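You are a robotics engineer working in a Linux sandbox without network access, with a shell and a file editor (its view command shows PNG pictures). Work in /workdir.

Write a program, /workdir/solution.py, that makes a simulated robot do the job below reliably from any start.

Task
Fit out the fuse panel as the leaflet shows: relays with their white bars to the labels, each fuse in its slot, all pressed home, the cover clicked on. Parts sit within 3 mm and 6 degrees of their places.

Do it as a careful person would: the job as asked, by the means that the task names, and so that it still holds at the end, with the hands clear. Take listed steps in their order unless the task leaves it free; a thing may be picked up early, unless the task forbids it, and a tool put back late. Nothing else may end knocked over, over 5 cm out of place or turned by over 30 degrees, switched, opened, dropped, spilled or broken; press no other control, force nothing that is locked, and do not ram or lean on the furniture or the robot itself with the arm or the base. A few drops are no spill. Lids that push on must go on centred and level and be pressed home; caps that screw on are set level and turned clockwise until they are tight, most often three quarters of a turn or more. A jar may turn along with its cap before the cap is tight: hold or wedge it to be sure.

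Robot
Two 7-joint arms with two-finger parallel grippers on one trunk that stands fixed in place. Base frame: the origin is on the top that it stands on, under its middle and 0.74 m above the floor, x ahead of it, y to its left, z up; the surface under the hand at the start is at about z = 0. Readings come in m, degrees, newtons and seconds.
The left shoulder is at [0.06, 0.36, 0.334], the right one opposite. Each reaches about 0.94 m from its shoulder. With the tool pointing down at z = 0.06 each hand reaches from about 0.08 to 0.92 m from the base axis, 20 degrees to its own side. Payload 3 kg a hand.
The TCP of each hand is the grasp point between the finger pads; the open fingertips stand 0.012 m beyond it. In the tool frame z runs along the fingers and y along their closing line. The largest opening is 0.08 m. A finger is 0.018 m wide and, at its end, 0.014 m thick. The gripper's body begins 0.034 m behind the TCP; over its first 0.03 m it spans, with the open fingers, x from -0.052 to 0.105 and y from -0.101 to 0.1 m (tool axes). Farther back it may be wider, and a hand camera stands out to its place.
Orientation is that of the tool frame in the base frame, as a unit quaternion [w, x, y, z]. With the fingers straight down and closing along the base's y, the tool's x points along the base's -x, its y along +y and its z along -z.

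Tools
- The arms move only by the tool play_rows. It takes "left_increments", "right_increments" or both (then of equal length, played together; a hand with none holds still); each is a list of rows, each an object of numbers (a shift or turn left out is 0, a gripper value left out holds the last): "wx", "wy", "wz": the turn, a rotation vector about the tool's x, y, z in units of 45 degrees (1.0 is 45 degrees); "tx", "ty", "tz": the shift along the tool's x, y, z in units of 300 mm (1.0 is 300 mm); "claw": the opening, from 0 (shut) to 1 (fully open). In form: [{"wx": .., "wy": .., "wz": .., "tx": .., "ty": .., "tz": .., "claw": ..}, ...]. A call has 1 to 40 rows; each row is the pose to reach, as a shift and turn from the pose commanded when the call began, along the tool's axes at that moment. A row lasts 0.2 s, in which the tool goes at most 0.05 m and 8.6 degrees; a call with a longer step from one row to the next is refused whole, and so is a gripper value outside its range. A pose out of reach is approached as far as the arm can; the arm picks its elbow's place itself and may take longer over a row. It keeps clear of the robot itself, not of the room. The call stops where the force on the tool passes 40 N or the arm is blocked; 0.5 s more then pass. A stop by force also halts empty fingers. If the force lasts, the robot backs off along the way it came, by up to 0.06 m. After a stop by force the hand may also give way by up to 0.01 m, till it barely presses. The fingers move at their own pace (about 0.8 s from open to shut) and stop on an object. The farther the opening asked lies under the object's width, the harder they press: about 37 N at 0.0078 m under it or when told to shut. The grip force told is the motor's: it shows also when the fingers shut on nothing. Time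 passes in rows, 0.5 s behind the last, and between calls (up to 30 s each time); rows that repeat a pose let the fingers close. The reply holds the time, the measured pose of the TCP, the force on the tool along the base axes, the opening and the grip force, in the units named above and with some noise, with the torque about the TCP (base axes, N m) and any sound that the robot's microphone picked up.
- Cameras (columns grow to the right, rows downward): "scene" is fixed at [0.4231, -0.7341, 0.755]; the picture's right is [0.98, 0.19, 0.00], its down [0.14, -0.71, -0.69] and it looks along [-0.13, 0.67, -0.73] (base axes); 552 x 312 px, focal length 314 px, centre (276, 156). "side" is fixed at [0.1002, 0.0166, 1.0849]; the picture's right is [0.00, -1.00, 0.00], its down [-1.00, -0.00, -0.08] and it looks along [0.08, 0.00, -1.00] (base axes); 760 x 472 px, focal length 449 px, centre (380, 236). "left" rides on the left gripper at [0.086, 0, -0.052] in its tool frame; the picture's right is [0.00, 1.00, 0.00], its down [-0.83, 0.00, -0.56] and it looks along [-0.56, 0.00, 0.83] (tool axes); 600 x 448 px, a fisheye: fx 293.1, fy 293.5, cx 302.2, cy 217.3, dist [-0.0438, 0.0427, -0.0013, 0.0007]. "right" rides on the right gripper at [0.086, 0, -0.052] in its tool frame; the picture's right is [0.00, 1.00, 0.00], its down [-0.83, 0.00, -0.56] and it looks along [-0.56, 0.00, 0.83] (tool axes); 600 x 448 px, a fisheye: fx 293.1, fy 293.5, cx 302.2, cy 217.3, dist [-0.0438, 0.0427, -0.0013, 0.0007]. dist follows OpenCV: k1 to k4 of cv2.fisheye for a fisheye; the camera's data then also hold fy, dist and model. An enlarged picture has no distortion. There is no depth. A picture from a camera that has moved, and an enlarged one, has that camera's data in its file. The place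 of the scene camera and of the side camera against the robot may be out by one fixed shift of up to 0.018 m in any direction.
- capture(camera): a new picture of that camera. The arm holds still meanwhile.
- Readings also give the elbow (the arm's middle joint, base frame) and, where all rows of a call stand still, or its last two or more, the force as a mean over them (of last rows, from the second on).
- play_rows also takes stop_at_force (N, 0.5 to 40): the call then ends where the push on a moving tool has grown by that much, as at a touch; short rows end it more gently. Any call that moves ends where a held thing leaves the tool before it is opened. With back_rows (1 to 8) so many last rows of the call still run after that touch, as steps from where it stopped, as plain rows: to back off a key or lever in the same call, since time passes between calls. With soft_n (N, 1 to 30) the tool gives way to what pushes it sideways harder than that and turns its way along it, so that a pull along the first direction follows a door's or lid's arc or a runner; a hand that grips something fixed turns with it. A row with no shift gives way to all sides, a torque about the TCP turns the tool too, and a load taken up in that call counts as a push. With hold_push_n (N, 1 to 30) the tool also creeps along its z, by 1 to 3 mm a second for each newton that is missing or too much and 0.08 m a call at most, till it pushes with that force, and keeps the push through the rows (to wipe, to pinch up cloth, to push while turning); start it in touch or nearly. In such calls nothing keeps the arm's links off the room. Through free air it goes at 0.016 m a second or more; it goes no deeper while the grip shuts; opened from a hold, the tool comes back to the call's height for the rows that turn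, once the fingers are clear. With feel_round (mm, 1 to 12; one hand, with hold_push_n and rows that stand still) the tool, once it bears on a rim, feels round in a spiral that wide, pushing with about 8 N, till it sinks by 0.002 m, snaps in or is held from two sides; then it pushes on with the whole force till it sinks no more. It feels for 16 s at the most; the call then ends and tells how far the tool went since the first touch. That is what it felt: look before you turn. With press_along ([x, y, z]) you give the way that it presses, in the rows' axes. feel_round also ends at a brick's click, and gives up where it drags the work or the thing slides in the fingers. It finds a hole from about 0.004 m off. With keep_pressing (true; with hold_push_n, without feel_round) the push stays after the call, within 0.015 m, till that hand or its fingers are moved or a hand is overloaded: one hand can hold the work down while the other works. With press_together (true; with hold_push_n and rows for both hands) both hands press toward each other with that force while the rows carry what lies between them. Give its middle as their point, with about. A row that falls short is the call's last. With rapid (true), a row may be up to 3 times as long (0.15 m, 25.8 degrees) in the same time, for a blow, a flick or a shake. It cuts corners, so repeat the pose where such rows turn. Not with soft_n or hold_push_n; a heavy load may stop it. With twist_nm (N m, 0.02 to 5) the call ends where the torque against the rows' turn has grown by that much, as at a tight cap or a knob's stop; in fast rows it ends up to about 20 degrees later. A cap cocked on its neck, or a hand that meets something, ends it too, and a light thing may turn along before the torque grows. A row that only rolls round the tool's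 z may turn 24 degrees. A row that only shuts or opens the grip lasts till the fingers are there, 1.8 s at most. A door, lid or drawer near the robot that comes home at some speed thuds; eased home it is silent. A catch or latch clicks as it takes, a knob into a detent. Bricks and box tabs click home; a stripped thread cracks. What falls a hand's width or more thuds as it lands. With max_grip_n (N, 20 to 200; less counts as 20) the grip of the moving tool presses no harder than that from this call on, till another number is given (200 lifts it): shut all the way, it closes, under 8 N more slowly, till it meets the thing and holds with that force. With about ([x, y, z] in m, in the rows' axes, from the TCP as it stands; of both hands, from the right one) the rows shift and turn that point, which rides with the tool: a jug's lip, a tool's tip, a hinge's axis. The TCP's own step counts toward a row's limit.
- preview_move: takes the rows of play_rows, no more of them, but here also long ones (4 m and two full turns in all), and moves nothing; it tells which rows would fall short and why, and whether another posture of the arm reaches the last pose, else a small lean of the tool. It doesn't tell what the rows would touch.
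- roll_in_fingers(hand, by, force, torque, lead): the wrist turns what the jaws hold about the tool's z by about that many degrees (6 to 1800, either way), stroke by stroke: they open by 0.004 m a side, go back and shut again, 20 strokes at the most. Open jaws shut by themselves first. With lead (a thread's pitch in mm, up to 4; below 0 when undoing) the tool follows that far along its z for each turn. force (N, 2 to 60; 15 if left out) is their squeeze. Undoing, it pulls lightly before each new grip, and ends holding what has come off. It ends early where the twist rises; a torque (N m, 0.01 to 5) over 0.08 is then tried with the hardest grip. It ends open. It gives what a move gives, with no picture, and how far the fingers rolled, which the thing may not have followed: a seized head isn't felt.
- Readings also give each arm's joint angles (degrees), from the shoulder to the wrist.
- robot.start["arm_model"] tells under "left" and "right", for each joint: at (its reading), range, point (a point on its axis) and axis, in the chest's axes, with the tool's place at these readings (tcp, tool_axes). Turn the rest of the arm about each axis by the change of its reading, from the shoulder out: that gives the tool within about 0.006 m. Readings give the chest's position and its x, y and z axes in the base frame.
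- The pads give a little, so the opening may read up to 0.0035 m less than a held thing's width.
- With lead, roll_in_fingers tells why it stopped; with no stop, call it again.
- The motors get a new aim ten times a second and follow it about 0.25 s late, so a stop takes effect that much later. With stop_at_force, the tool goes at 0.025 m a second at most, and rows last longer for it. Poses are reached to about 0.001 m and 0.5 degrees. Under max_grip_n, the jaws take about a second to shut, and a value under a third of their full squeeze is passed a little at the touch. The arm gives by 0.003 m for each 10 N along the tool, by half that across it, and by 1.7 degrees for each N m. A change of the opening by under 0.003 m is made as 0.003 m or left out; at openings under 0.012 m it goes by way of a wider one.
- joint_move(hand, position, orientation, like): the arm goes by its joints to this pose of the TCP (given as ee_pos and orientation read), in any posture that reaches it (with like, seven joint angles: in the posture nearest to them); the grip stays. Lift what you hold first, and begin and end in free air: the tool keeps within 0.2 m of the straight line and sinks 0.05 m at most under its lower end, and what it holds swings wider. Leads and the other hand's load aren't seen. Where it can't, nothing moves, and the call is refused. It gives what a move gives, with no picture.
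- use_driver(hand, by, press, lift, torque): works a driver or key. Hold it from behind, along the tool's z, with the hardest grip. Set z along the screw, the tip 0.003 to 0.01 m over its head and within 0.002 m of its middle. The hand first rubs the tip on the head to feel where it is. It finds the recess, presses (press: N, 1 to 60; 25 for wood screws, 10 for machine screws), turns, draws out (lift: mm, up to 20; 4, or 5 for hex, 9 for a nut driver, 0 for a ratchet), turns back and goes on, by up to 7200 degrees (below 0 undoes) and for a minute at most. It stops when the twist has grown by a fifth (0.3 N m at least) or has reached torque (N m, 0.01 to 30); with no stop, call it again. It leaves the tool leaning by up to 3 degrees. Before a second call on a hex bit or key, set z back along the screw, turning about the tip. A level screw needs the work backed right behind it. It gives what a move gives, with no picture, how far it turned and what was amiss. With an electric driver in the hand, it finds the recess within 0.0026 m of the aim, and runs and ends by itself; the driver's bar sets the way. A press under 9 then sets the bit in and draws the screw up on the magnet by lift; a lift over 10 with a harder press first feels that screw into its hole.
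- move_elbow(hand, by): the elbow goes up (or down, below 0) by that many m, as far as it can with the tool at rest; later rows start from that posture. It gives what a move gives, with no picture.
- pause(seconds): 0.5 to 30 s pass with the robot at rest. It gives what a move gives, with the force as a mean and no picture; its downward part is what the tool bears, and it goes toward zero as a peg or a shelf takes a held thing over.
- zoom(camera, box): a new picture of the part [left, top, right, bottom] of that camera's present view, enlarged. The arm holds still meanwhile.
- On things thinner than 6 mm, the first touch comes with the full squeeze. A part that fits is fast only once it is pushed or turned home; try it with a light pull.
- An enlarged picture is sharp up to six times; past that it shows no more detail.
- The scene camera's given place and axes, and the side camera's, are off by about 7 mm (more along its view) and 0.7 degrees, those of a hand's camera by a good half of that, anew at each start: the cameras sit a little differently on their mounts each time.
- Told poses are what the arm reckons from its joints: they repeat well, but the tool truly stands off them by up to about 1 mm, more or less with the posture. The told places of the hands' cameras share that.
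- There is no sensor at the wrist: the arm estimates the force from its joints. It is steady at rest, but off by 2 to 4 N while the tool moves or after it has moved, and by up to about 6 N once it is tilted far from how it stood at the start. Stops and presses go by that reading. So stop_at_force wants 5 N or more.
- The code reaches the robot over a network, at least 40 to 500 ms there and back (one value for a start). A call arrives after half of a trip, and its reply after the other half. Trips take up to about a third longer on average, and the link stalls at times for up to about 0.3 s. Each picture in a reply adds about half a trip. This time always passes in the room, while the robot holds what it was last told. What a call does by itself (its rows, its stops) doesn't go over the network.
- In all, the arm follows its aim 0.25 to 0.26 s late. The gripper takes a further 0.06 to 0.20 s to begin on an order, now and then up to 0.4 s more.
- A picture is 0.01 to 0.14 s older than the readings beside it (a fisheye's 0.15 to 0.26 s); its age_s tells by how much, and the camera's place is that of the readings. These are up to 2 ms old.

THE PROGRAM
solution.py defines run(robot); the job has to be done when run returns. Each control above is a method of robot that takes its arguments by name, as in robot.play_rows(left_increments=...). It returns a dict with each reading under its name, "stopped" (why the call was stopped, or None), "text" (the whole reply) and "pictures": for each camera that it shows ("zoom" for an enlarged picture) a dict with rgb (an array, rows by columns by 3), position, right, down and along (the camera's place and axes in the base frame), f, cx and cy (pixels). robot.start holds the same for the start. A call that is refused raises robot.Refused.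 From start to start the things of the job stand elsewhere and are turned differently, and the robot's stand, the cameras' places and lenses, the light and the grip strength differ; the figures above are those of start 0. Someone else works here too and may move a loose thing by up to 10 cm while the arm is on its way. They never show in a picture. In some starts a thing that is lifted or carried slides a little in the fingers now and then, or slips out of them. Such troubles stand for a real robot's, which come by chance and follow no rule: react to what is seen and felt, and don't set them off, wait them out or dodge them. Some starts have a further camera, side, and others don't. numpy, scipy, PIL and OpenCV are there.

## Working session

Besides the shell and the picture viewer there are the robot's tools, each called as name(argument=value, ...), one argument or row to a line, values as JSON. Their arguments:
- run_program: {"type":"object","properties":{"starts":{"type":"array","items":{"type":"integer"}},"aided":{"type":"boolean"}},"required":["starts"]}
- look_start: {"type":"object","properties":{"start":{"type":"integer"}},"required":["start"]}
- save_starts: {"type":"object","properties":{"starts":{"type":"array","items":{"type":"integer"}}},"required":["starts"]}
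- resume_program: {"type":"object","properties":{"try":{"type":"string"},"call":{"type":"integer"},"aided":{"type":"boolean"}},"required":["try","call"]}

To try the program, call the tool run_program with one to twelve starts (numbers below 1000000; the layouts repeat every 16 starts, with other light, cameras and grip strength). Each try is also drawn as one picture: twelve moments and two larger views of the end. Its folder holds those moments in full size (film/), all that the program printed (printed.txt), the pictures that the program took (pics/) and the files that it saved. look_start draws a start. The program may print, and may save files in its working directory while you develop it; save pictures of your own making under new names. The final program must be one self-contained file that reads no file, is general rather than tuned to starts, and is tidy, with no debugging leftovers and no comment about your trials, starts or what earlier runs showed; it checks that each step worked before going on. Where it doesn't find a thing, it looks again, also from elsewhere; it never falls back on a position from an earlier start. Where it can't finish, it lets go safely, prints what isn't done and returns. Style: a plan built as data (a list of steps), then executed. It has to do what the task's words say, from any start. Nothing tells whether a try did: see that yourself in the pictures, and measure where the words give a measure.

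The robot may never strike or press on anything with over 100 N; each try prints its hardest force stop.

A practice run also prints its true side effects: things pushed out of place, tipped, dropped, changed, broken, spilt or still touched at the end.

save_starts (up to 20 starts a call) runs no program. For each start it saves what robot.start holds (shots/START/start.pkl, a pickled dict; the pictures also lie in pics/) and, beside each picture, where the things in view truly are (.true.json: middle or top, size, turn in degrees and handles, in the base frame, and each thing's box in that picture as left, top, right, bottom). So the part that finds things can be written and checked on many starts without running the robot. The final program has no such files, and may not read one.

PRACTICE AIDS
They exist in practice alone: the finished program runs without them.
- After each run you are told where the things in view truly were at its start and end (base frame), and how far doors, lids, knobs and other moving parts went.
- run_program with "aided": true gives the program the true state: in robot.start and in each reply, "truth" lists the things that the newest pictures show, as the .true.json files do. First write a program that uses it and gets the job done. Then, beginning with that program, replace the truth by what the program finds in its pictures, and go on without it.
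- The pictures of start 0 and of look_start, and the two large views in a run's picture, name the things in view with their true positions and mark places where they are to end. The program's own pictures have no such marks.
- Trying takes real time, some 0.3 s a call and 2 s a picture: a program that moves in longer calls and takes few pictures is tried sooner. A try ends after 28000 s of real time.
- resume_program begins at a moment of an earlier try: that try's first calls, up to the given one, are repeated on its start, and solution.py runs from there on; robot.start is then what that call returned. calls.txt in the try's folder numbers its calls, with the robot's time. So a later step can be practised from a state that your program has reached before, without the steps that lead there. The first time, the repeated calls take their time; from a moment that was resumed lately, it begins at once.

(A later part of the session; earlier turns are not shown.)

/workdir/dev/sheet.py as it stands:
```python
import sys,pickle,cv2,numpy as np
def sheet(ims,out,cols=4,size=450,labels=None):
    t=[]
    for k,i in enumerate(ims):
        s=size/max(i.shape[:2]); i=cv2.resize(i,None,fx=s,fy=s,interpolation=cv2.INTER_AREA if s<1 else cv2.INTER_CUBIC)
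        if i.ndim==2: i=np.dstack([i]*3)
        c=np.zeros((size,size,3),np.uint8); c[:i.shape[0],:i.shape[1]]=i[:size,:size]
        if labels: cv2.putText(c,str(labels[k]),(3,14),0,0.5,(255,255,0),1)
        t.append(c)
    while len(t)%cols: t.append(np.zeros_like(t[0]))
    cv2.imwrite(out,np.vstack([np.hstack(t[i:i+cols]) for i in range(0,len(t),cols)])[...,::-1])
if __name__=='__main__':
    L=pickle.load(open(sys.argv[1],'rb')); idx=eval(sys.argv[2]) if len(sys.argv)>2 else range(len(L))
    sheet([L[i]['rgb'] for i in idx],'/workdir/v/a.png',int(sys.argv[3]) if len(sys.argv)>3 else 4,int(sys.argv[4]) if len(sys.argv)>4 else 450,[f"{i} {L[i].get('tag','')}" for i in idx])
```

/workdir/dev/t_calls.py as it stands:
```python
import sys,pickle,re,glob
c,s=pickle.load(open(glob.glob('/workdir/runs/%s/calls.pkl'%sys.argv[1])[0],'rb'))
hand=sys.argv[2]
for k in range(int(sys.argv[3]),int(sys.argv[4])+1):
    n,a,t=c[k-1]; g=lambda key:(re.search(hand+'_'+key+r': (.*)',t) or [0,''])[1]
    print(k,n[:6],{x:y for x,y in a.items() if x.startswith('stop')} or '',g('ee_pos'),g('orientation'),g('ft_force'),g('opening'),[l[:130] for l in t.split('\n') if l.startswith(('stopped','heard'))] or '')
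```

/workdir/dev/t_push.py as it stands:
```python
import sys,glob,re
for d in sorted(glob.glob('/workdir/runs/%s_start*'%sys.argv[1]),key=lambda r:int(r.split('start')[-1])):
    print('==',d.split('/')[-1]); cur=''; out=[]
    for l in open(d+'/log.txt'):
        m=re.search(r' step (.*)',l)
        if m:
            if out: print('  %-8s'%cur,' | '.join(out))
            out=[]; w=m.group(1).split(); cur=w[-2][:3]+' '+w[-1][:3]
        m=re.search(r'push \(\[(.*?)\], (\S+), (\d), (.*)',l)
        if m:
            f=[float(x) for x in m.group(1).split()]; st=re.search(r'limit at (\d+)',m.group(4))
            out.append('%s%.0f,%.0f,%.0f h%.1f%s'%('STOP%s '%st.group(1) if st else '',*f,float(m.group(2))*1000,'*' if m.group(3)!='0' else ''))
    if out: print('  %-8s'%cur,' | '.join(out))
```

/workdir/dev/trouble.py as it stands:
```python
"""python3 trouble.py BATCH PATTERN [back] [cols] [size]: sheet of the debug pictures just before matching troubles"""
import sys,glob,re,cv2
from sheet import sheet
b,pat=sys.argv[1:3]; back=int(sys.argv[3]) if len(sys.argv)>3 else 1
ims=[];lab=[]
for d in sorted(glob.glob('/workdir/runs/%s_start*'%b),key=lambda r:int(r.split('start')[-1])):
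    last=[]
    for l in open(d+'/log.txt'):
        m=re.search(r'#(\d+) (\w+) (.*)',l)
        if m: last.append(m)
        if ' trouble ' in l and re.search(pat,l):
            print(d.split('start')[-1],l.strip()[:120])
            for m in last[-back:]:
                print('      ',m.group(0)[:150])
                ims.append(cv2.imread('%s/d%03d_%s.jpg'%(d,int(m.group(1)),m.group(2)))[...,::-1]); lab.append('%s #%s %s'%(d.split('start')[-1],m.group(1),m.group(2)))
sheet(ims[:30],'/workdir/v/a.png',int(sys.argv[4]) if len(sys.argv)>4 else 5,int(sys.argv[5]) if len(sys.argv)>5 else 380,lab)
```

run_program(
  starts=[81,85,95,90,106,83,93,87,89,86],
)

```text
start 81: the program ran to its end; ended at 1199 s after 601 calls; force stops 0; side effects: none; picture: runs/026_start81/film.png
truly, at the start (base frame, m): blue fuse middle [0.479, 0.039, 0.004], turned -153.0 degrees; green fuse middle [0.301, 0.327, 0.004], turned 46.0 degrees; yellow fuse middle [0.385, 0.071, 0.004], turned -151.0 degrees; red fuse middle [0.402, 0.341, 0.004], turned -168.0 degrees; orange fuse middle [0.05, 0.192, 0.004], turned -7.0 degrees; yellow fuse middle [0.503, 0.148, 0.004], turned 20.0 degrees; blue fuse middle [0.402, 0.018, 0.004], turned 101.0 degrees; green fuse middle [0.498, 0.278, 0.004], turned 19.0 degrees; grey relay middle [0.429, -0.035, 0.014], turned 173.0 degrees; grey relay middle [0.423, -0.196, 0.014], turned -70.0 degrees; brown relay middle [0.097, 0.026, 0.014], turned 13.0 degrees; clear fuse panel cover middle [0.238, -0.318, 0.03], turned -52.0 degrees; wooden fuse holder middle [0.335, 0.18, 0.009], turned -90.0 degrees; fuse panel leaflet middle [0.644, 0.056, 0.133], turned -90.0 degrees; green scrap tray middle [0.32, 0.475, 0.018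], turned -90.0 degrees; dirty paper filter middle [0.415, 0.61, 0.028], turned -90.0 degrees
truly, at the end (base frame, m): blue fuse middle [0.288, -0.127, 0.039], turned -90.0 degrees; green fuse middle [0.288, -0.15, 0.038], turned -90.0 degrees; yellow fuse middle [0.288, -0.104, 0.039], turned -90.0 degrees; red fuse middle [0.288, -0.058, 0.038], turned -90.0 degrees; orange fuse middle [0.288, -0.081, 0.038], turned -90.0 degrees; yellow fuse middle [0.288, -0.036, 0.038], turned -90.0 degrees; blue fuse middle [0.288, 0.011, 0.039], turned -90.0 degrees; green fuse middle [0.288, -0.012, 0.038], turned -90.0 degrees; grey relay middle [0.341, -0.07, 0.042], turned -90.0 degrees; grey relay middle [0.341, -0.01, 0.042], turned -90.0 degrees; brown relay middle [0.341, -0.13, 0.042], turned -90.0 degrees; clear fuse panel cover middle [0.31, -0.07, 0.055], turned 90.0 degrees; red filter cover middle [0.28, 0.62, 0.052], turned -90.0 degrees; blue-band camshaft middle [0.276, -0.858, 0.031], turned -90.0 degrees; red-band camshaft middle [0.204, -0.858, 0.031], turned -90.0 degrees
fit the yellow fuse: the yellow fuse isn't where it was
The panel is fitted out and closed.
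real 2044

start 85: the program ran to its end; ended at 1378 s after 647 calls; force stops 0; side effects: none; picture: runs/026_start85/film.png
truly, at the start (base frame, m): blue fuse middle [0.353, 0.003, 0.004], turned -88.0 degrees; green fuse middle [0.089, 0.101, 0.004], turned -24.0 degrees; yellow fuse middle [0.213, 0.253, 0.004], turned -179.0 degrees; red fuse middle [0.397, -0.086, 0.004], turned -102.0 degrees; orange fuse middle [0.49, -0.129, 0.004], turned 6.0 degrees; yellow fuse middle [0.165, -0.151, 0.004], turned 168.0 degrees; blue fuse middle [0.49, 0.048, 0.004], turned 104.0 degrees; green fuse middle [0.488, 0.123, 0.004], turned -101.0 degrees; grey relay middle [0.402, -0.015, 0.014], turned -88.0 degrees; grey relay middle [0.177, -0.094, 0.014], turned -8.0 degrees; brown relay middle [0.173, -0.004, 0.014], turned 118.0 degrees; clear fuse panel cover middle [0.279, -0.354, 0.03], turned 2.0 degrees; fuse panel leaflet middle [0.652, -0.152, 0.133], turned -82.0 degrees; wooden fuse holder middle [0.335, 0.13, 0.009], turned -90.0 degrees
truly, at the end (base frame, m): blue fuse middle [0.288, -0.177, 0.038], turned -90.0 degrees; green fuse middle [0.288, -0.062, 0.038], turned -90.0 degrees; yellow fuse middle [0.288, -0.155, 0.039], turned -90.0 degrees; red fuse middle [0.288, -0.108, 0.038], turned -90.0 degrees; orange fuse middle [0.288, -0.131, 0.038], turned -90.0 degrees; yellow fuse middle [0.288, -0.085, 0.038], turned 90.0 degrees; blue fuse middle [0.288, -0.039, 0.038], turned -90.0 degrees; green fuse middle [0.288, -0.201, 0.038], turned -90.0 degrees; grey relay middle [0.341, -0.06, 0.042], turned -90.0 degrees; grey relay middle [0.341, -0.12, 0.042], turned -90.0 degrees; brown relay middle [0.341, -0.18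, 0.042], turned -90.0 degrees; clear fuse panel cover middle [0.31, -0.12, 0.055], turned 90.0 degrees; red filter cover middle [0.28, 0.57, 0.052], turned -90.0 degrees; new paper filter middle [0.285, 0.85, 0.028], turned -90.0 degrees
The panel is fitted out and closed.
real 2310

start 95: the program ran to its end; ended at 1440 s after 668 calls; force stops 0; side effects: none; picture: runs/026_start95/film.png
truly, at the start (base frame, m): blue fuse middle [0.53, 0.099, 0.004], turned -84.0 degrees; green fuse middle [0.401, -0.185, 0.004], turned 156.0 degrees; yellow fuse middle [0.196, 0.189, 0.004], turned 42.0 degrees; red fuse middle [0.204, -0.283, 0.004], turned 124.0 degrees; orange fuse middle [0.475, 0.157, 0.004], turned -3.0 degrees; yellow fuse middle [0.215, -0.099, 0.004], turned -61.0 degrees; blue fuse middle [0.435, -0.114, 0.004], turned 176.0 degrees; green fuse middle [0.319, -0.335, 0.004], turned 46.0 degrees; grey relay middle [0.384, -0.042, 0.014], turned -75.0 degrees; grey relay middle [0.2, -0.006, 0.014], turned 113.0 degrees; brown relay middle [0.405, 0.191, 0.014], turned 174.0 degrees; clear fuse panel cover middle [0.218, -0.533, 0.03], turned 22.0 degrees; fuse panel leaflet middle [0.664, -0.139, 0.133], turned -91.0 degrees; wooden fuse holder middle [0.335, 0.08, 0.009], turned -90.0 degrees
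truly, at the end (base frame, m): blue fuse middle [0.288, -0.228, 0.038], turned -90.0 degrees; green fuse middle [0.288, -0.251, 0.039], turned -90.0 degrees; yellow fuse middle [0.288, -0.204, 0.038], turned -90.0 degrees; red fuse middle [0.288, -0.159, 0.038], turned -90.0 degrees; orange fuse middle [0.288, -0.181, 0.039], turned -90.0 degrees; yellow fuse middle [0.288, -0.135, 0.038], turned -90.0 degrees; blue fuse middle [0.288, -0.09, 0.038], turned -90.0 degrees; green fuse middle [0.288, -0.112, 0.038], turned -90.0 degrees; grey relay middle [0.341, -0.17, 0.042], turned -90.0 degrees; grey relay middle [0.341, -0.11, 0.042], turned -90.0 degrees; brown relay middle [0.341, -0.23, 0.042], turned -90.0 degrees; clear fuse panel cover middle [0.31, -0.17, 0.055], turned 90.0 degrees; new paper filter middle [0.285, 0.8, 0.028], turned -90.0 degrees
fit the grey relay: the grey relay is not in the right hand
fit the blue fuse: the blue fuse is not in the left hand
fit the blue fuse: the blue fuse is not in the right hand
The panel is fitted out and closed.
real 2300

start 90: the program ran to its end; ended at 1304 s after 753 calls; force stops 1, the hardest at 40 N; side effects: none; picture: runs/026_start90/film.png
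truly, at the start (base frame, m): blue fuse middle [0.105, -0.169, 0.004], turned 81.0 degrees; green fuse middle [0.347, 0.116, 0.004], turned -177.0 degrees; yellow fuse middle [0.182, -0.187, 0.004], turned 128.0 degrees; red fuse middle [0.092, 0.102, 0.004], turned -156.0 degrees; orange fuse middle [0.525, 0.091, 0.004], turned 114.0 degrees; yellow fuse middle [0.43, -0.171, 0.004], turned -34.0 degrees; blue fuse middle [0.141, -0.107, 0.004], turned -57.0 degrees; green fuse middle [0.451, -0.328, 0.004], turned 5.0 degrees; grey relay middle [0.08, -0.226, 0.014], turned -41.0 degrees; grey relay middle [0.449, 0.0, 0.014], turned 107.0 degrees; brown relay middle [0.399, 0.013, 0.014], turned -96.0 degrees; clear fuse panel cover middle [0.203, -0.605, 0.03], turned -58.0 degrees; fuse panel leaflet middle [0.605, -0.194, 0.133], turned -96.0 degrees; wooden fuse holder middle [0.285, -0.02, 0.009], turned -90.0 degrees
truly, at the end (base frame, m): blue fuse middle [0.238, -0.328, 0.038], turned 90.0 degrees; green fuse middle [0.238, -0.212, 0.038], turned -90.0 degrees; yellow fuse middle [0.238, -0.304, 0.038], turned -90.0 degrees; red fuse middle [0.238, -0.258, 0.039], turned -90.0 degrees; orange fuse middle [0.238, -0.281, 0.038], turned 90.0 degrees; yellow fuse middle [0.238, -0.235, 0.038], turned -90.0 degrees; blue fuse middle [0.238, -0.189, 0.038], turned -90.0 degrees; green fuse middle [0.238, -0.351, 0.038], turned 90.0 degrees; grey relay middle [0.291, -0.21, 0.042], turned -90.0 degrees; grey relay middle [0.291, -0.27, 0.042], turned -90.0 degrees; brown relay middle [0.291, -0.33, 0.043], turned -91.0 degrees; clear fuse panel cover middle [0.26, -0.27, 0.055], turned 90.0 degrees; new paper filter middle [0.235, 0.7, 0.028], turned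 -90.0 degrees; yellow foam sleeve middle [0.225, 0.805, 0.026], turned -90.0 degrees
The panel is fitted out and closed.
real 2111

start 106: the program ran to its end; ended at 1598 s after 798 calls; force stops 1, the hardest at 40 N; side effects: none; picture: runs/026_start106/film.png
truly, at the start (base frame, m): blue fuse middle [0.105, -0.169, 0.004], turned 81.0 degrees; green fuse middle [0.347, 0.116, 0.004], turned -177.0 degrees; yellow fuse middle [0.182, -0.187, 0.004], turned 128.0 degrees; red fuse middle [0.092, 0.102, 0.004], turned -156.0 degrees; orange fuse middle [0.525, 0.091, 0.004], turned 114.0 degrees; yellow fuse middle [0.43, -0.171, 0.004], turned -34.0 degrees; blue fuse middle [0.141, -0.107, 0.004], turned -57.0 degrees; green fuse middle [0.451, -0.328, 0.004], turned 5.0 degrees; grey relay middle [0.08, -0.226, 0.014], turned -41.0 degrees; grey relay middle [0.449, 0.0, 0.014], turned 107.0 degrees; brown relay middle [0.399, 0.013, 0.014], turned -96.0 degrees; clear fuse panel cover middle [0.202, -0.605, 0.03], turned -58.0 degrees; fuse panel leaflet middle [0.605, -0.194, 0.133], turned -96.0 degrees; wooden fuse holder middle [0.285, -0.02, 0.009], turned -90.0 degrees
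truly, at the end (base frame, m): blue fuse middle [0.238, -0.328, 0.038], turned 90.0 degrees; green fuse middle [0.238, -0.213, 0.039], turned -90.0 degrees; yellow fuse middle [0.238, -0.305, 0.038], turned -90.0 degrees; red fuse middle [0.238, -0.259, 0.038], turned -90.0 degrees; orange fuse middle [0.238, -0.282, 0.038], turned 90.0 degrees; yellow fuse middle [0.238, -0.236, 0.038], turned -90.0 degrees; blue fuse middle [0.238, -0.19, 0.038], turned -90.0 degrees; green fuse middle [0.238, -0.351, 0.038], turned 90.0 degrees; grey relay middle [0.291, -0.21, 0.042], turned -90.0 degrees; grey relay middle [0.291, -0.27, 0.042], turned -90.0 degrees; brown relay middle [0.291, -0.33, 0.042], turned -90.0 degrees; clear fuse panel cover middle [0.26, -0.27, 0.055], turned 90.0 degrees; new paper filter middle [0.235, 0.7, 0.028], turned -90.0 degrees; yellow foam sleeve middle [0.225, 0.805, 0.026], turned -90.0 degrees
fit the brown relay: the brown relay isn't where it was
fit the green fuse: the green fuse is not in the right hand
fit the blue fuse: the blue fuse is not in the right hand
fit the blue fuse: the blue fuse is not in the left hand
The panel is fitted out and closed.
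real 2494

start 83: the program ran to its end; ended at 1145 s after 559 calls; force stops 0; side effects: none; picture: runs/026_start83/film.png
truly, at the start (base frame, m): blue fuse middle [0.191, -0.047, 0.004], turned -92.0 degrees; green fuse middle [0.44, -0.263, 0.004], turned 15.0 degrees; yellow fuse middle [0.486, -0.047, 0.004], turned -7.0 degrees; red fuse middle [0.307, 0.138, 0.004], turned -100.0 degrees; orange fuse middle [0.5, 0.031, 0.004], turned -179.0 degrees; yellow fuse middle [0.518, -0.156, 0.004], turned -168.0 degrees; blue fuse middle [0.199, -0.139, 0.004], turned 152.0 degrees; green fuse middle [0.452, -0.152, 0.004], turned -160.0 degrees; grey relay middle [0.135, 0.101, 0.014], turned 39.0 degrees; grey relay middle [0.489, 0.103, 0.014], turned 85.0 degrees; brown relay middle [0.439, -0.207, 0.014], turned 162.0 degrees; clear fuse panel cover middle [0.35, -0.561, 0.03], turned 118.0 degrees; fuse panel leaflet middle [0.658, -0.268, 0.133], turned -89.0 degrees; green scrap tray middle [0.32, 0.275, 0.018], turned -90.0 degrees; dirty paper filter middle [0.415, 0.41, 0.028], turned -90.0 degrees; wooden fuse holder middle [0.335, -0.02, 0.009], turned -90.0 degrees
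truly, at the end (base frame, m): blue fuse middle [0.288, -0.19, 0.038], turned -90.0 degrees; green fuse middle [0.288, -0.351, 0.038], turned -90.0 degrees; yellow fuse middle [0.288, -0.236, 0.038], turned -90.0 degrees; red fuse middle [0.288, -0.259, 0.039], turned -90.0 degrees; orange fuse middle [0.288, -0.282, 0.039], turned -90.0 degrees; yellow fuse middle [0.288, -0.305, 0.039], turned -90.0 degrees; blue fuse middle [0.288, -0.328, 0.039], turned -90.0 degrees; green fuse middle [0.288, -0.213, 0.038], turned -90.0 degrees; grey relay middle [0.341, -0.27, 0.042], turned -90.0 degrees; grey relay middle [0.341, -0.21, 0.043], turned -90.0 degrees; brown relay middle [0.341, -0.33, 0.042], turned -90.0 degrees; clear fuse panel cover middle [0.31, -0.27, 0.055], turned -90.0 degrees; yellow foam sleeve middle [0.275, 0.805, 0.026], turned -90.0 degrees; new paper filter middle [0.285, 0.7, 0.028], turned -90.0 degrees
The panel is fitted out and closed.
real 1826

start 93: the program ran to its end; ended at 1401 s after 730 calls; force stops 0; side effects: none; picture: runs/026_start93/film.png
truly, at the start (base frame, m): blue fuse middle [0.246, -0.032, 0.004], turned -178.0 degrees; green fuse middle [0.485, 0.2, 0.004], turned 17.0 degrees; yellow fuse middle [0.116, 0.193, 0.004], turned -163.0 degrees; red fuse middle [0.468, -0.023, 0.004], turned -51.0 degrees; orange fuse middle [0.189, 0.062, 0.004], turned -86.0 degrees; yellow fuse middle [0.117, 0.025, 0.004], turned -36.0 degrees; blue fuse middle [0.175, 0.129, 0.004], turned 76.0 degrees; green fuse middle [0.44, -0.09, 0.004], turned 95.0 degrees; grey relay middle [0.154, -0.172, 0.014], turned 163.0 degrees; grey relay middle [0.473, 0.052, 0.014], turned 98.0 degrees; brown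 relay middle [0.171, -0.082, 0.014], turned -106.0 degrees; clear fuse panel cover middle [0.307, -0.454, 0.03], turned 133.0 degrees; fuse panel leaflet middle [0.607, -0.051, 0.133], turned -91.0 degrees; dirty paper filter middle [0.415, 0.51, 0.028], turned -90.0 degrees; green scrap tray middle [0.32, 0.375, 0.018], turned -90.0 degrees; air cleaner leaflet middle [0.624, 0.66, 0.133], turned -90.0 degrees
truly, at the end (base frame, m): blue fuse middle [0.288, -0.089, 0.038], turned -90.0 degrees; green fuse middle [0.288, -0.251, 0.038], turned -90.0 degrees; yellow fuse middle [0.288, -0.136, 0.038], turned -90.0 degrees; red fuse middle [0.288, -0.158, 0.038], turned 90.0 degrees; orange fuse middle [0.288, -0.182, 0.038], turned -90.0 degrees; yellow fuse middle [0.288, -0.204, 0.038], turned -90.0 degrees; blue fuse middle [0.288, -0.227, 0.039], turned -90.0 degrees; green fuse middle [0.288, -0.113, 0.039], turned 90.0 degrees; grey relay middle [0.341, -0.17, 0.042], turned -90.0 degrees; grey relay middle [0.341, -0.11, 0.042], turned -90.0 degrees; brown relay middle [0.341, -0.23, 0.042], turned -91.0 degrees; clear fuse panel cover middle [0.31, -0.17, 0.055], turned -90.0 degrees; new paper filter middle [0.285, 0.8, 0.028], turned -90.0 degrees
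fit the green fuse: the green fuse is not in the left hand
fit the red fuse: the red fuse is not in the right hand
fit the red fuse: the red fuse didn't go into its slot
The panel is fitted out and closed.
real 2233

start 87: the program ran to its end; ended at 1228 s after 684 calls; force stops 1, the hardest at 40 N; side effects: none; picture: runs/026_start87/film.png
truly, at the start (base frame, m): blue fuse middle [0.426, -0.159, 0.004], turned 169.0 degrees; green fuse middle [0.503, 0.157, 0.004], turned -71.0 degrees; yellow fuse middle [0.185, 0.129, 0.004], turned 117.0 degrees; red fuse middle [0.176, -0.141, 0.004], turned 13.0 degrees; orange fuse middle [0.342, 0.254, 0.004], turned 173.0 degrees; yellow fuse middle [0.31, 0.194, 0.004], turned -7.0 degrees; blue fuse middle [0.224, -0.06, 0.004], turned -138.0 degrees; green fuse middle [0.467, -0.036, 0.004], turned 69.0 degrees; grey relay middle [0.492, 0.048, 0.014], turned 100.0 degrees; grey relay middle [0.572, 0.137, 0.014], turned 45.0 degrees; brown relay middle [0.088, 0.089, 0.014], turned -44.0 degrees; clear fuse panel cover middle [0.306, -0.491, 0.03], turned -93.0 degrees; fuse panel leaflet middle [0.64, -0.147, 0.133], turned -88.0 degrees; wooden fuse holder middle [0.335, 0.08, 0.009], turned -90.0 degrees
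truly, at the end (base frame, m): blue fuse middle [0.288, -0.09, 0.038], turned -90.0 degrees; green fuse middle [0.288, -0.251, 0.038], turned -90.0 degrees; yellow fuse middle [0.288, -0.205, 0.039], turned -90.0 degrees; red fuse middle [0.288, -0.158, 0.038], turned -90.0 degrees; orange fuse middle [0.288, -0.182, 0.038], turned -90.0 degrees; yellow fuse middle [0.288, -0.135, 0.038], turned -90.0 degrees; blue fuse middle [0.288, -0.227, 0.038], turned -90.0 degrees; green fuse middle [0.288, -0.112, 0.039], turned -90.0 degrees; grey relay middle [0.341, -0.17, 0.042], turned -90.0 degrees; grey relay middle [0.341, -0.11, 0.042], turned -90.0 degrees; brown relay middle [0.341, -0.229, 0.042], turned -90.0 degrees; clear fuse panel cover middle [0.31, -0.17, 0.055], turned 90.0 degrees; new paper filter middle [0.285, 0.8, 0.028], turned -90.0 degrees
clear the panel's edge: the fingers were stopped short of the blue fuse
fit the yellow fuse: the yellow fuse isn't seen where it was left
put the cover on: the cover is not in the right hand
The panel is fitted out and closed.
real 1973

start 89: the program ran to its end; ended at 1371 s after 690 calls; force stops 0; side effects: none; picture: runs/026_start89/film.png
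truly, at the start (base frame, m): blue fuse middle [0.404, -0.074, 0.004], turned 87.0 degrees; green fuse middle [0.44, -0.148, 0.004], turned 75.0 degrees; yellow fuse middle [0.23, -0.076, 0.004], turned -174.0 degrees; red fuse middle [0.088, 0.151, 0.004], turned -143.0 degrees; orange fuse middle [0.171, 0.219, 0.004], turned 179.0 degrees; yellow fuse middle [0.204, 0.114, 0.004], turned 113.0 degrees; blue fuse middle [0.204, -0.014, 0.004], turned -120.0 degrees; green fuse middle [0.188, -0.236, 0.004], turned -126.0 degrees; grey relay middle [0.513, 0.08, 0.014], turned -97.0 degrees; grey relay middle [0.189, -0.18, 0.014], turned 142.0 degrees; brown relay middle [0.185, 0.048, 0.014], turned -101.0 degrees; clear fuse panel cover middle [0.334, -0.44, 0.03], turned 21.0 degrees; fuse panel leaflet middle [0.632, -0.192, 0.133], turned -83.0 degrees; wooden fuse holder middle [0.335, 0.08, 0.009], turned -90.0 degrees
truly, at the end (base frame, m): blue fuse middle [0.288, -0.09, 0.038], turned -90.0 degrees; green fuse middle [0.288, -0.25, 0.038], turned -90.0 degrees; yellow fuse middle [0.288, -0.135, 0.039], turned -90.0 degrees; red fuse middle [0.288, -0.158, 0.039], turned -90.0 degrees; orange fuse middle [0.288, -0.181, 0.038], turned -90.0 degrees; yellow fuse middle [0.288, -0.205, 0.038], turned -90.0 degrees; blue fuse middle [0.288, -0.228, 0.039], turned -90.0 degrees; green fuse middle [0.288, -0.112, 0.039], turned -90.0 degrees; grey relay middle [0.341, -0.17, 0.042], turned -90.0 degrees; grey relay middle [0.341, -0.11, 0.042], turned -90.0 degrees; brown relay middle [0.341, -0.23, 0.042], turned -90.0 degrees; clear fuse panel cover middle [0.31, -0.17, 0.055], turned 90.0 degrees; new paper filter middle [0.285, 0.8, 0.028],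 turned -90.0 degrees
fit the yellow fuse: the fingers were stopped short of the yellow fuse
fit the yellow fuse: the fingers were stopped short of the yellow fuse
fit the yellow fuse: the fingers were stopped short of the yellow fuse
fit the blue fuse: the blue fuse is not in the right hand
The panel is fitted out and closed.
real 2241

start 86: the program ran to its end; ended at 1431 s after 667 calls; force stops 0; side effects: none; picture: runs/026_start86/film.png
truly, at the start (base frame, m): blue fuse middle [0.107, -0.176, 0.004], turned -17.0 degrees; green fuse middle [0.165, -0.226, 0.004], turned -152.0 degrees; yellow fuse middle [0.399, -0.142, 0.004], turned -153.0 degrees; red fuse middle [0.488, -0.138, 0.004], turned -173.0 degrees; orange fuse middle [0.479, 0.108, 0.004], turned -160.0 degrees; yellow fuse middle [0.22, 0.162, 0.004], turned 127.0 degrees; blue fuse middle [0.314, 0.134, 0.004], turned -131.0 degrees; green fuse middle [0.505, -0.285, 0.004], turned 77.0 degrees; grey relay middle [0.421, -0.203, 0.014], turned -162.0 degrees; grey relay middle [0.484, -0.22, 0.014], turned -86.0 degrees; brown relay middle [0.484, -0.006, 0.014], turned -78.0 degrees; clear fuse panel cover middle [0.391, -0.583, 0.03], turned -144.0 degrees; fuse panel leaflet middle [0.649, -0.191, 0.133], turned -89.0 degrees; wooden fuse holder middle [0.335, -0.02, 0.009], turned -90.0 degrees
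truly, at the end (base frame, m): blue fuse middle [0.288, -0.189, 0.038], turned -90.0 degrees; green fuse middle [0.288, -0.212, 0.038], turned -90.0 degrees; yellow fuse middle [0.288, -0.236, 0.039], turned -90.0 degrees; red fuse middle [0.288, -0.259, 0.038], turned -90.0 degrees; orange fuse middle [0.288, -0.281, 0.038], turned -90.0 degrees; yellow fuse middle [0.288, -0.304, 0.038], turned -90.0 degrees; blue fuse middle [0.288, -0.327, 0.038], turned -90.0 degrees; green fuse middle [0.288, -0.35, 0.038], turned -90.0 degrees; grey relay middle [0.341, -0.27, 0.043], turned -90.0 degrees; grey relay middle [0.341, -0.21, 0.042], turned -90.0 degrees; brown relay middle [0.341, -0.33, 0.043], turned -90.0 degrees; clear fuse panel cover middle [0.31, -0.27, 0.055], turned -90.0 degrees; yellow foam sleeve middle [0.275, 0.805, 0.026], turned -90.0 degrees; new paper filter middle [0.285, 0.7, 0.028], turned -90.0 degrees
The panel is fitted out and closed.
real 2269
```

```bash
cd /workdir; cp -r src src_026; python3 dev/t_push.py 026 | awk '/==/ || /\|.*\|/ || /cov/ || /STOP/'; for s in 87 89 93; do echo == $s; grep -B3 -E "stopped short|isn't seen where|didn't go" runs/026_start$s/log.txt | cut -c1-200; done; cd dev;  python3 trouble.py 026 "stopped short|isn't seen where|didn't go" 1 3 500 >/dev/null
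```

```text
== 026_start81
  cov on   4,-5,22 h0.4 | 3,-4,25 h0.3 | -2,-4,31 h-0.8*
== 026_start83
  bro rel  -0,-1,18 h2.2 | -0,-2,23 h1.2 | 0,-1,28 h1.2 | 2,-0,33 h0.4*
  cov on   -11,-6,26 h-0.9*
== 026_start85
  cov on   -2,3,12 h-0.2*
== 026_start86
  cov on   -1,-5,13 h-0.3*
== 026_start87
  cov on   -1,-1,14 h0.4 | 1,-3,21 h0.4 | -1,-3,24 h-0.6*
== 026_start89
  cov on   0,-4,18 h1.0 | -2,-4,20 h-0.3*
== 026_start90
  blu fus  STOP40 -0,-0,0 h1.1*
  cov on   -1,-8,26 h0.3*
== 026_start93
  red fus  3,1,-1 h-7.0 | 3,2,1 h-9.0 | 1,2,6 h-9.6 | 3,2,11 h-10.6 | -1,1,16 h0.1* | -1,4,20 h1.0 | 0,3,26 h0.9 | -1,2,30 h0.9 | 0,-0,34 h0.9 | 0,1,19 h1.0 | -1,1,26 h0.9 | 0,2,30 h0.9 | 1,2,36 h0.9
  cov on   1,-1,16 h0.5 | -4,-1,20 h-0.4*
== 026_start95
  cov on   4,-4,12 h-0.6*
== 026_start106
  bro rel  2,1,20 h1.6 | 2,1,26 h1.2 | 1,-0,28 h0.0*
  cov on   STOP40 -2,2,0 h1.6 | -0,-0,21 h1.4 | 0,1,26 h1.1 | 1,0,29 h0.5*
== 87
 166.1 c85 restage (the blue fuse, left, 1.489, 1.34)
 179.5 c88 #19 hover (0.9542, [3.74 0.25 0.01 0.10 0.09 -0.14])
 184.2 c90   play_rows stopped in row 14 (left hand): the force on the tool passed its limit at 40 N (the readings are from after the stop); the commanded pose is now the measured one
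 186.4 c91 trouble clear the panel's edge: the fingers were stopped short of the blue fuse
--
 916.7 c491 drag ([-0.50 0.70 1.20], -0.002665)
 918.9 c492 drag ([0.00 -0.10 0.90], [-11.75 21.30 -2.57])
 921.6 c494 #77 identify (((0.01, f), (0.02, f)), (0.28, 0.231, 0.015), 139, 139, None)
 921.6 c494 trouble fit the yellow fuse: the yellow fuse isn't seen where it was left
== 89
 900.9 c446 refused joint_move was refused: it found no way there; nothing moved
 902.0 c447 refused joint_move was refused: it found no way there; nothing moved
 910.8 c453 #72 hover (0.6696, [-1.09 -0.32 0.20 0.27 0.21 -0.23])
 918.5 c456 trouble fit the yellow fuse: the fingers were stopped short of the yellow fuse
 918.5 c456 direct (the yellow fuse, left, 1.571, 0.3792)
 931.9 c463 #73 hover (0.6826, [0.20 -0.38 -0.62 0.36 0.09 -0.16])
 939.8 c466 trouble fit the yellow fuse: the fingers were stopped short of the yellow fuse
 939.8 c466 direct (the yellow fuse, left, 3.051, 1.149)
 942.5 c469 #74 hover (0.686, [0.23 -0.31 -0.17 0.34 0.07 -0.14])
 950.1 c472 trouble fit the yellow fuse: the fingers were stopped short of the yellow fuse
== 93
1012.6 c515 push ([1.20 2.20 5.60], -0.00956, 0, None)
1014.2 c516 push ([2.80 2.50 10.70], -0.01056, 0, None)
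1015.2 c518 #81 in_hand ((0.5268, 0.7294), [-0.58 6.24 2.53 2.90 0.03 -0.04])
1020.2 c520 trouble fit the red fuse: the red fuse didn't go into its slot
```

View /workdir/v/a.png

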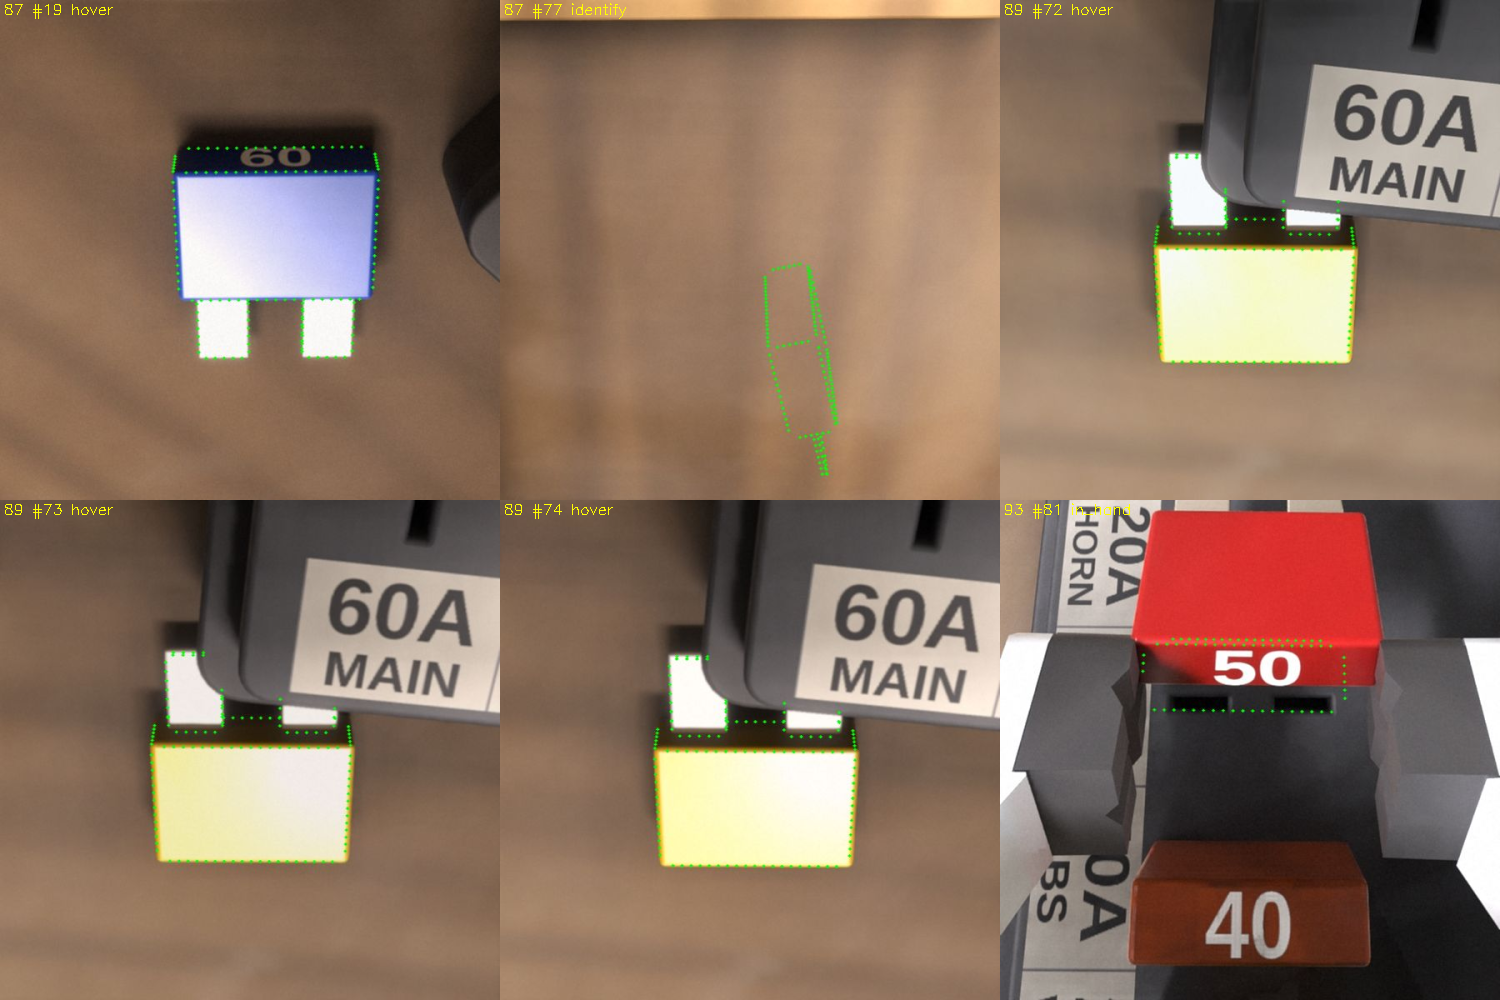

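```bash
cd /workdir; python3 dev/t_calls.py 026_start87 left 87 91; python3 dev/t_calls.py 026_start89 left 454 456;python3 dev/t_calls.py 026_start89 right 454 456; python3 dev/t_calls.py 026_start89 left 470 472; sed -n '/c446 refused/,+0p' runs/026_start89/log.txt; grep -B8 "c453 #72" runs/026_start89/log.txt | cut -c1-160; grep -A4 "c472 trouble" runs/026_start89/log.txt | cut -c1-160; grep -B14 "c520 trouble" runs/026_start93/log.txt | cut -c1-160;  grep -B7 "c494 trouble" runs/026_start87/log.txt | cut -c1-160; grep -A4 "c494 trouble" runs/026_start87/log.txt | cut -c1-160
```

```text
87 play_r  [0.2176, -0.0618, 0.1082] [0.0, 0.932, 0.362, 0.001] [-1.2, 0.6, -0.1] 0.035 
88 zoom      
89 play_r  [0.2206, -0.0646, 0.0783] [0.0, 0.933, 0.361, 0.001] [-0.2, 1.0, 0.3] 0.035 
90 play_r {'stop_at_force': 7} [0.221, -0.0644, 0.0193] [0.0, 0.933, 0.361, 0.001] [-1.1, 1.1, 1.6] 0.035 ['stopped in row 14 (left hand): the force on the tool passed its limit at 40 N (the readings are from after the stop); the commande']
91 play_r  [0.2203, -0.0646, 0.1082] [0.0, 0.932, 0.362, 0.001] [1.6, 1.0, 0.7] 0.035 
454 play_r  [0.2725, 0.7609, 0.4563] [0.003, 0.254, 0.967, 0.007] [1.5, 1.0, 0.5] 0.0372 
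455 play_r {'stop_at_force': 7} [0.2725, 0.761, 0.4563] [0.003, 0.254, 0.967, 0.007] [1.4, 1.1, 0.4] 0.0372 ["stopped in row 15 (right hand): the force on the tool changed by as much as was asked; the commanded pose now lies on the row's li"]
456 play_r  [0.2725, 0.7609, 0.4563] [0.003, 0.254, 0.967, 0.007] [1.4, 1.1, 0.3] 0.0372 
454 play_r  [0.2334, -0.0761, 0.0782] [0.0, 0.999, 0.05, 0.0] [0.8, 0.5, 2.9] 0.0382 
455 play_r {'stop_at_force': 7} [0.233, -0.0759, 0.0127] [0.0, 0.999, 0.05, 0.001] [-1.9, -1.0, 4.9] 0.0382 ["stopped in row 15 (right hand): the force on the tool changed by as much as was asked; the commanded pose now lies on the row's li"]
456 play_r  [0.2328, -0.0763, 0.1047] [0.001, 0.999, 0.05, 0.001] [1.6, 0.9, 0.7] 0.0382 
470 play_r  [0.2342, -0.076, 0.078] [0.0, 0.999, 0.051, -0.001] [0.8, 1.6, 0.1] 0.0402 
471 play_r {'stop_at_force': 7} [0.2342, -0.0758, 0.0125] [0.0, 0.999, 0.05, -0.001] [0.9, 1.7, 0.4] 0.0402 ["stopped in row 15 (left hand): the force on the tool changed by as much as was asked; the commanded pose now lies on the row's lin"]
472 play_r  [0.2345, -0.0749, 0.1054] [0.0, 0.999, 0.05, -0.001] [-0.4, 0.7, -1.0] 0.0402 
 900.9 c446 refused joint_move was refused: it found no way there; nothing moved
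 894.8 c440 refused joint_move was refused: it found no way there; nothing moved
 896.5 c442 refused joint_move was refused: it found no way there; nothing moved
 897.9 c443 refused joint_move was refused: it found no way there; nothing moved
 899.1 c444 refused joint_move was refused: it found no way there; nothing moved
 899.1 c444 refused joint_move was refused: it found no way there; nothing moved
 899.1 c445 refused joint_move was refused: it found no way there; nothing moved
 900.9 c446 refused joint_move was refused: it found no way there; nothing moved
 902.0 c447 refused joint_move was refused: it found no way there; nothing moved
 910.8 c453 #72 hover (0.6696, [-1.09 -0.32 0.20 0.27 0.21 -0.23])
 950.1 c472 trouble fit the yellow fuse: the fingers were stopped short of the yellow fuse
 950.1 c472 restage (the yellow fuse, left, 0.1197, 0.113)
 953.6 c475 #75 hover (0.6943, [-0.32 -0.21 -0.19 0.03 0.06 -0.22])
 960.4 c478 picked (left, 0.0281)
 972.3 c485 #76 identify (((0.89, f)), (0.35, 0.083, 0.022), 165, 165, yellow)
 951.4 c482 direct (the red fuse, right, 0.2997, 0.02695)
 957.1 c485 #76 hover (0.8919, [-0.06 0.01 -0.06 -0.22 -0.57 -0.02])
 962.8 c488 picked (right, 0.0281)
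 970.1 c492 #77 in_hand ((0.8896), [-0.56 1.84 -2.36 -2.55 0.27 0.16])
 977.5 c497 #78 taker ((0.932), [1.69 -1.09 -2.23 1.74 -0.18 -0.47])
 981.4 c499 took (0.0281, [-2.20 1.40 1.10], [2.80 -0.90 -0.60])
 998.5 c508 #79 in_hand ((0.4861, 0.6444), [-0.64 -29.37 -7.91 -55.60 -0.22 -0.21])
 998.5 c509 #80 panel (0.9672, [1.27 -0.12 0.23 0.06 0.08 -0.14])
1006.5 c512 entry ([-0.47 -0.30], 0.00506, [2.00 1.10 -2.00], None)
1009.4 c513 push ([2.70 0.70 -1.20], -0.00696, 0, None)
1011.0 c514 push ([3.10 2.30 0.70], -0.00896, 0, None)
1012.6 c515 push ([1.20 2.20 5.60], -0.00956, 0, None)
1014.2 c516 push ([2.80 2.50 10.70], -0.01056, 0, None)
1015.2 c518 #81 in_hand ((0.5268, 0.7294), [-0.58 6.24 2.53 2.90 0.03 -0.04])
1020.2 c520 trouble fit the red fuse: the red fuse didn't go into its slot
 874.5 c480 #75 in_slot (0.9489, [1.49 -1.06 -0.08 -0.44 -0.11 -0.12])
 874.5 c480 step fit the yellow fuse
 874.5 c480 restage (the DRA yellow fuse, right, 0.6751, [-12.50 21.65 0.00], 6.8, 0)
 910.5 c488 #76 hover (0.9531, [0.50 0.41 1.39 0.20 0.35 -0.20])
 916.7 c491 drag ([-0.50 0.70 1.20], -0.002665)
 918.9 c492 drag ([0.00 -0.10 0.90], [-11.75 21.30 -2.57])
 921.6 c494 #77 identify (((0.01, f), (0.02, f)), (0.28, 0.231, 0.015), 139, 139, None)
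 921.6 c494 trouble fit the yellow fuse: the yellow fuse isn't seen where it was left
 921.6 c494 trouble fit the yellow fuse: the yellow fuse isn't seen where it was left
 934.5 c499 #78 identify (((0.96, f)), (0.387, 0.226, 0.005), 108, 108, yellow)
 934.5 c499 direct (the yellow fuse, right, 0.4723, 0.05238)
 945.6 c504 #79 hover (0.8219, [1.99 0.30 0.36 -0.04 0.15 -0.20])
 951.5 c507 picked (right, 0.0282)
```

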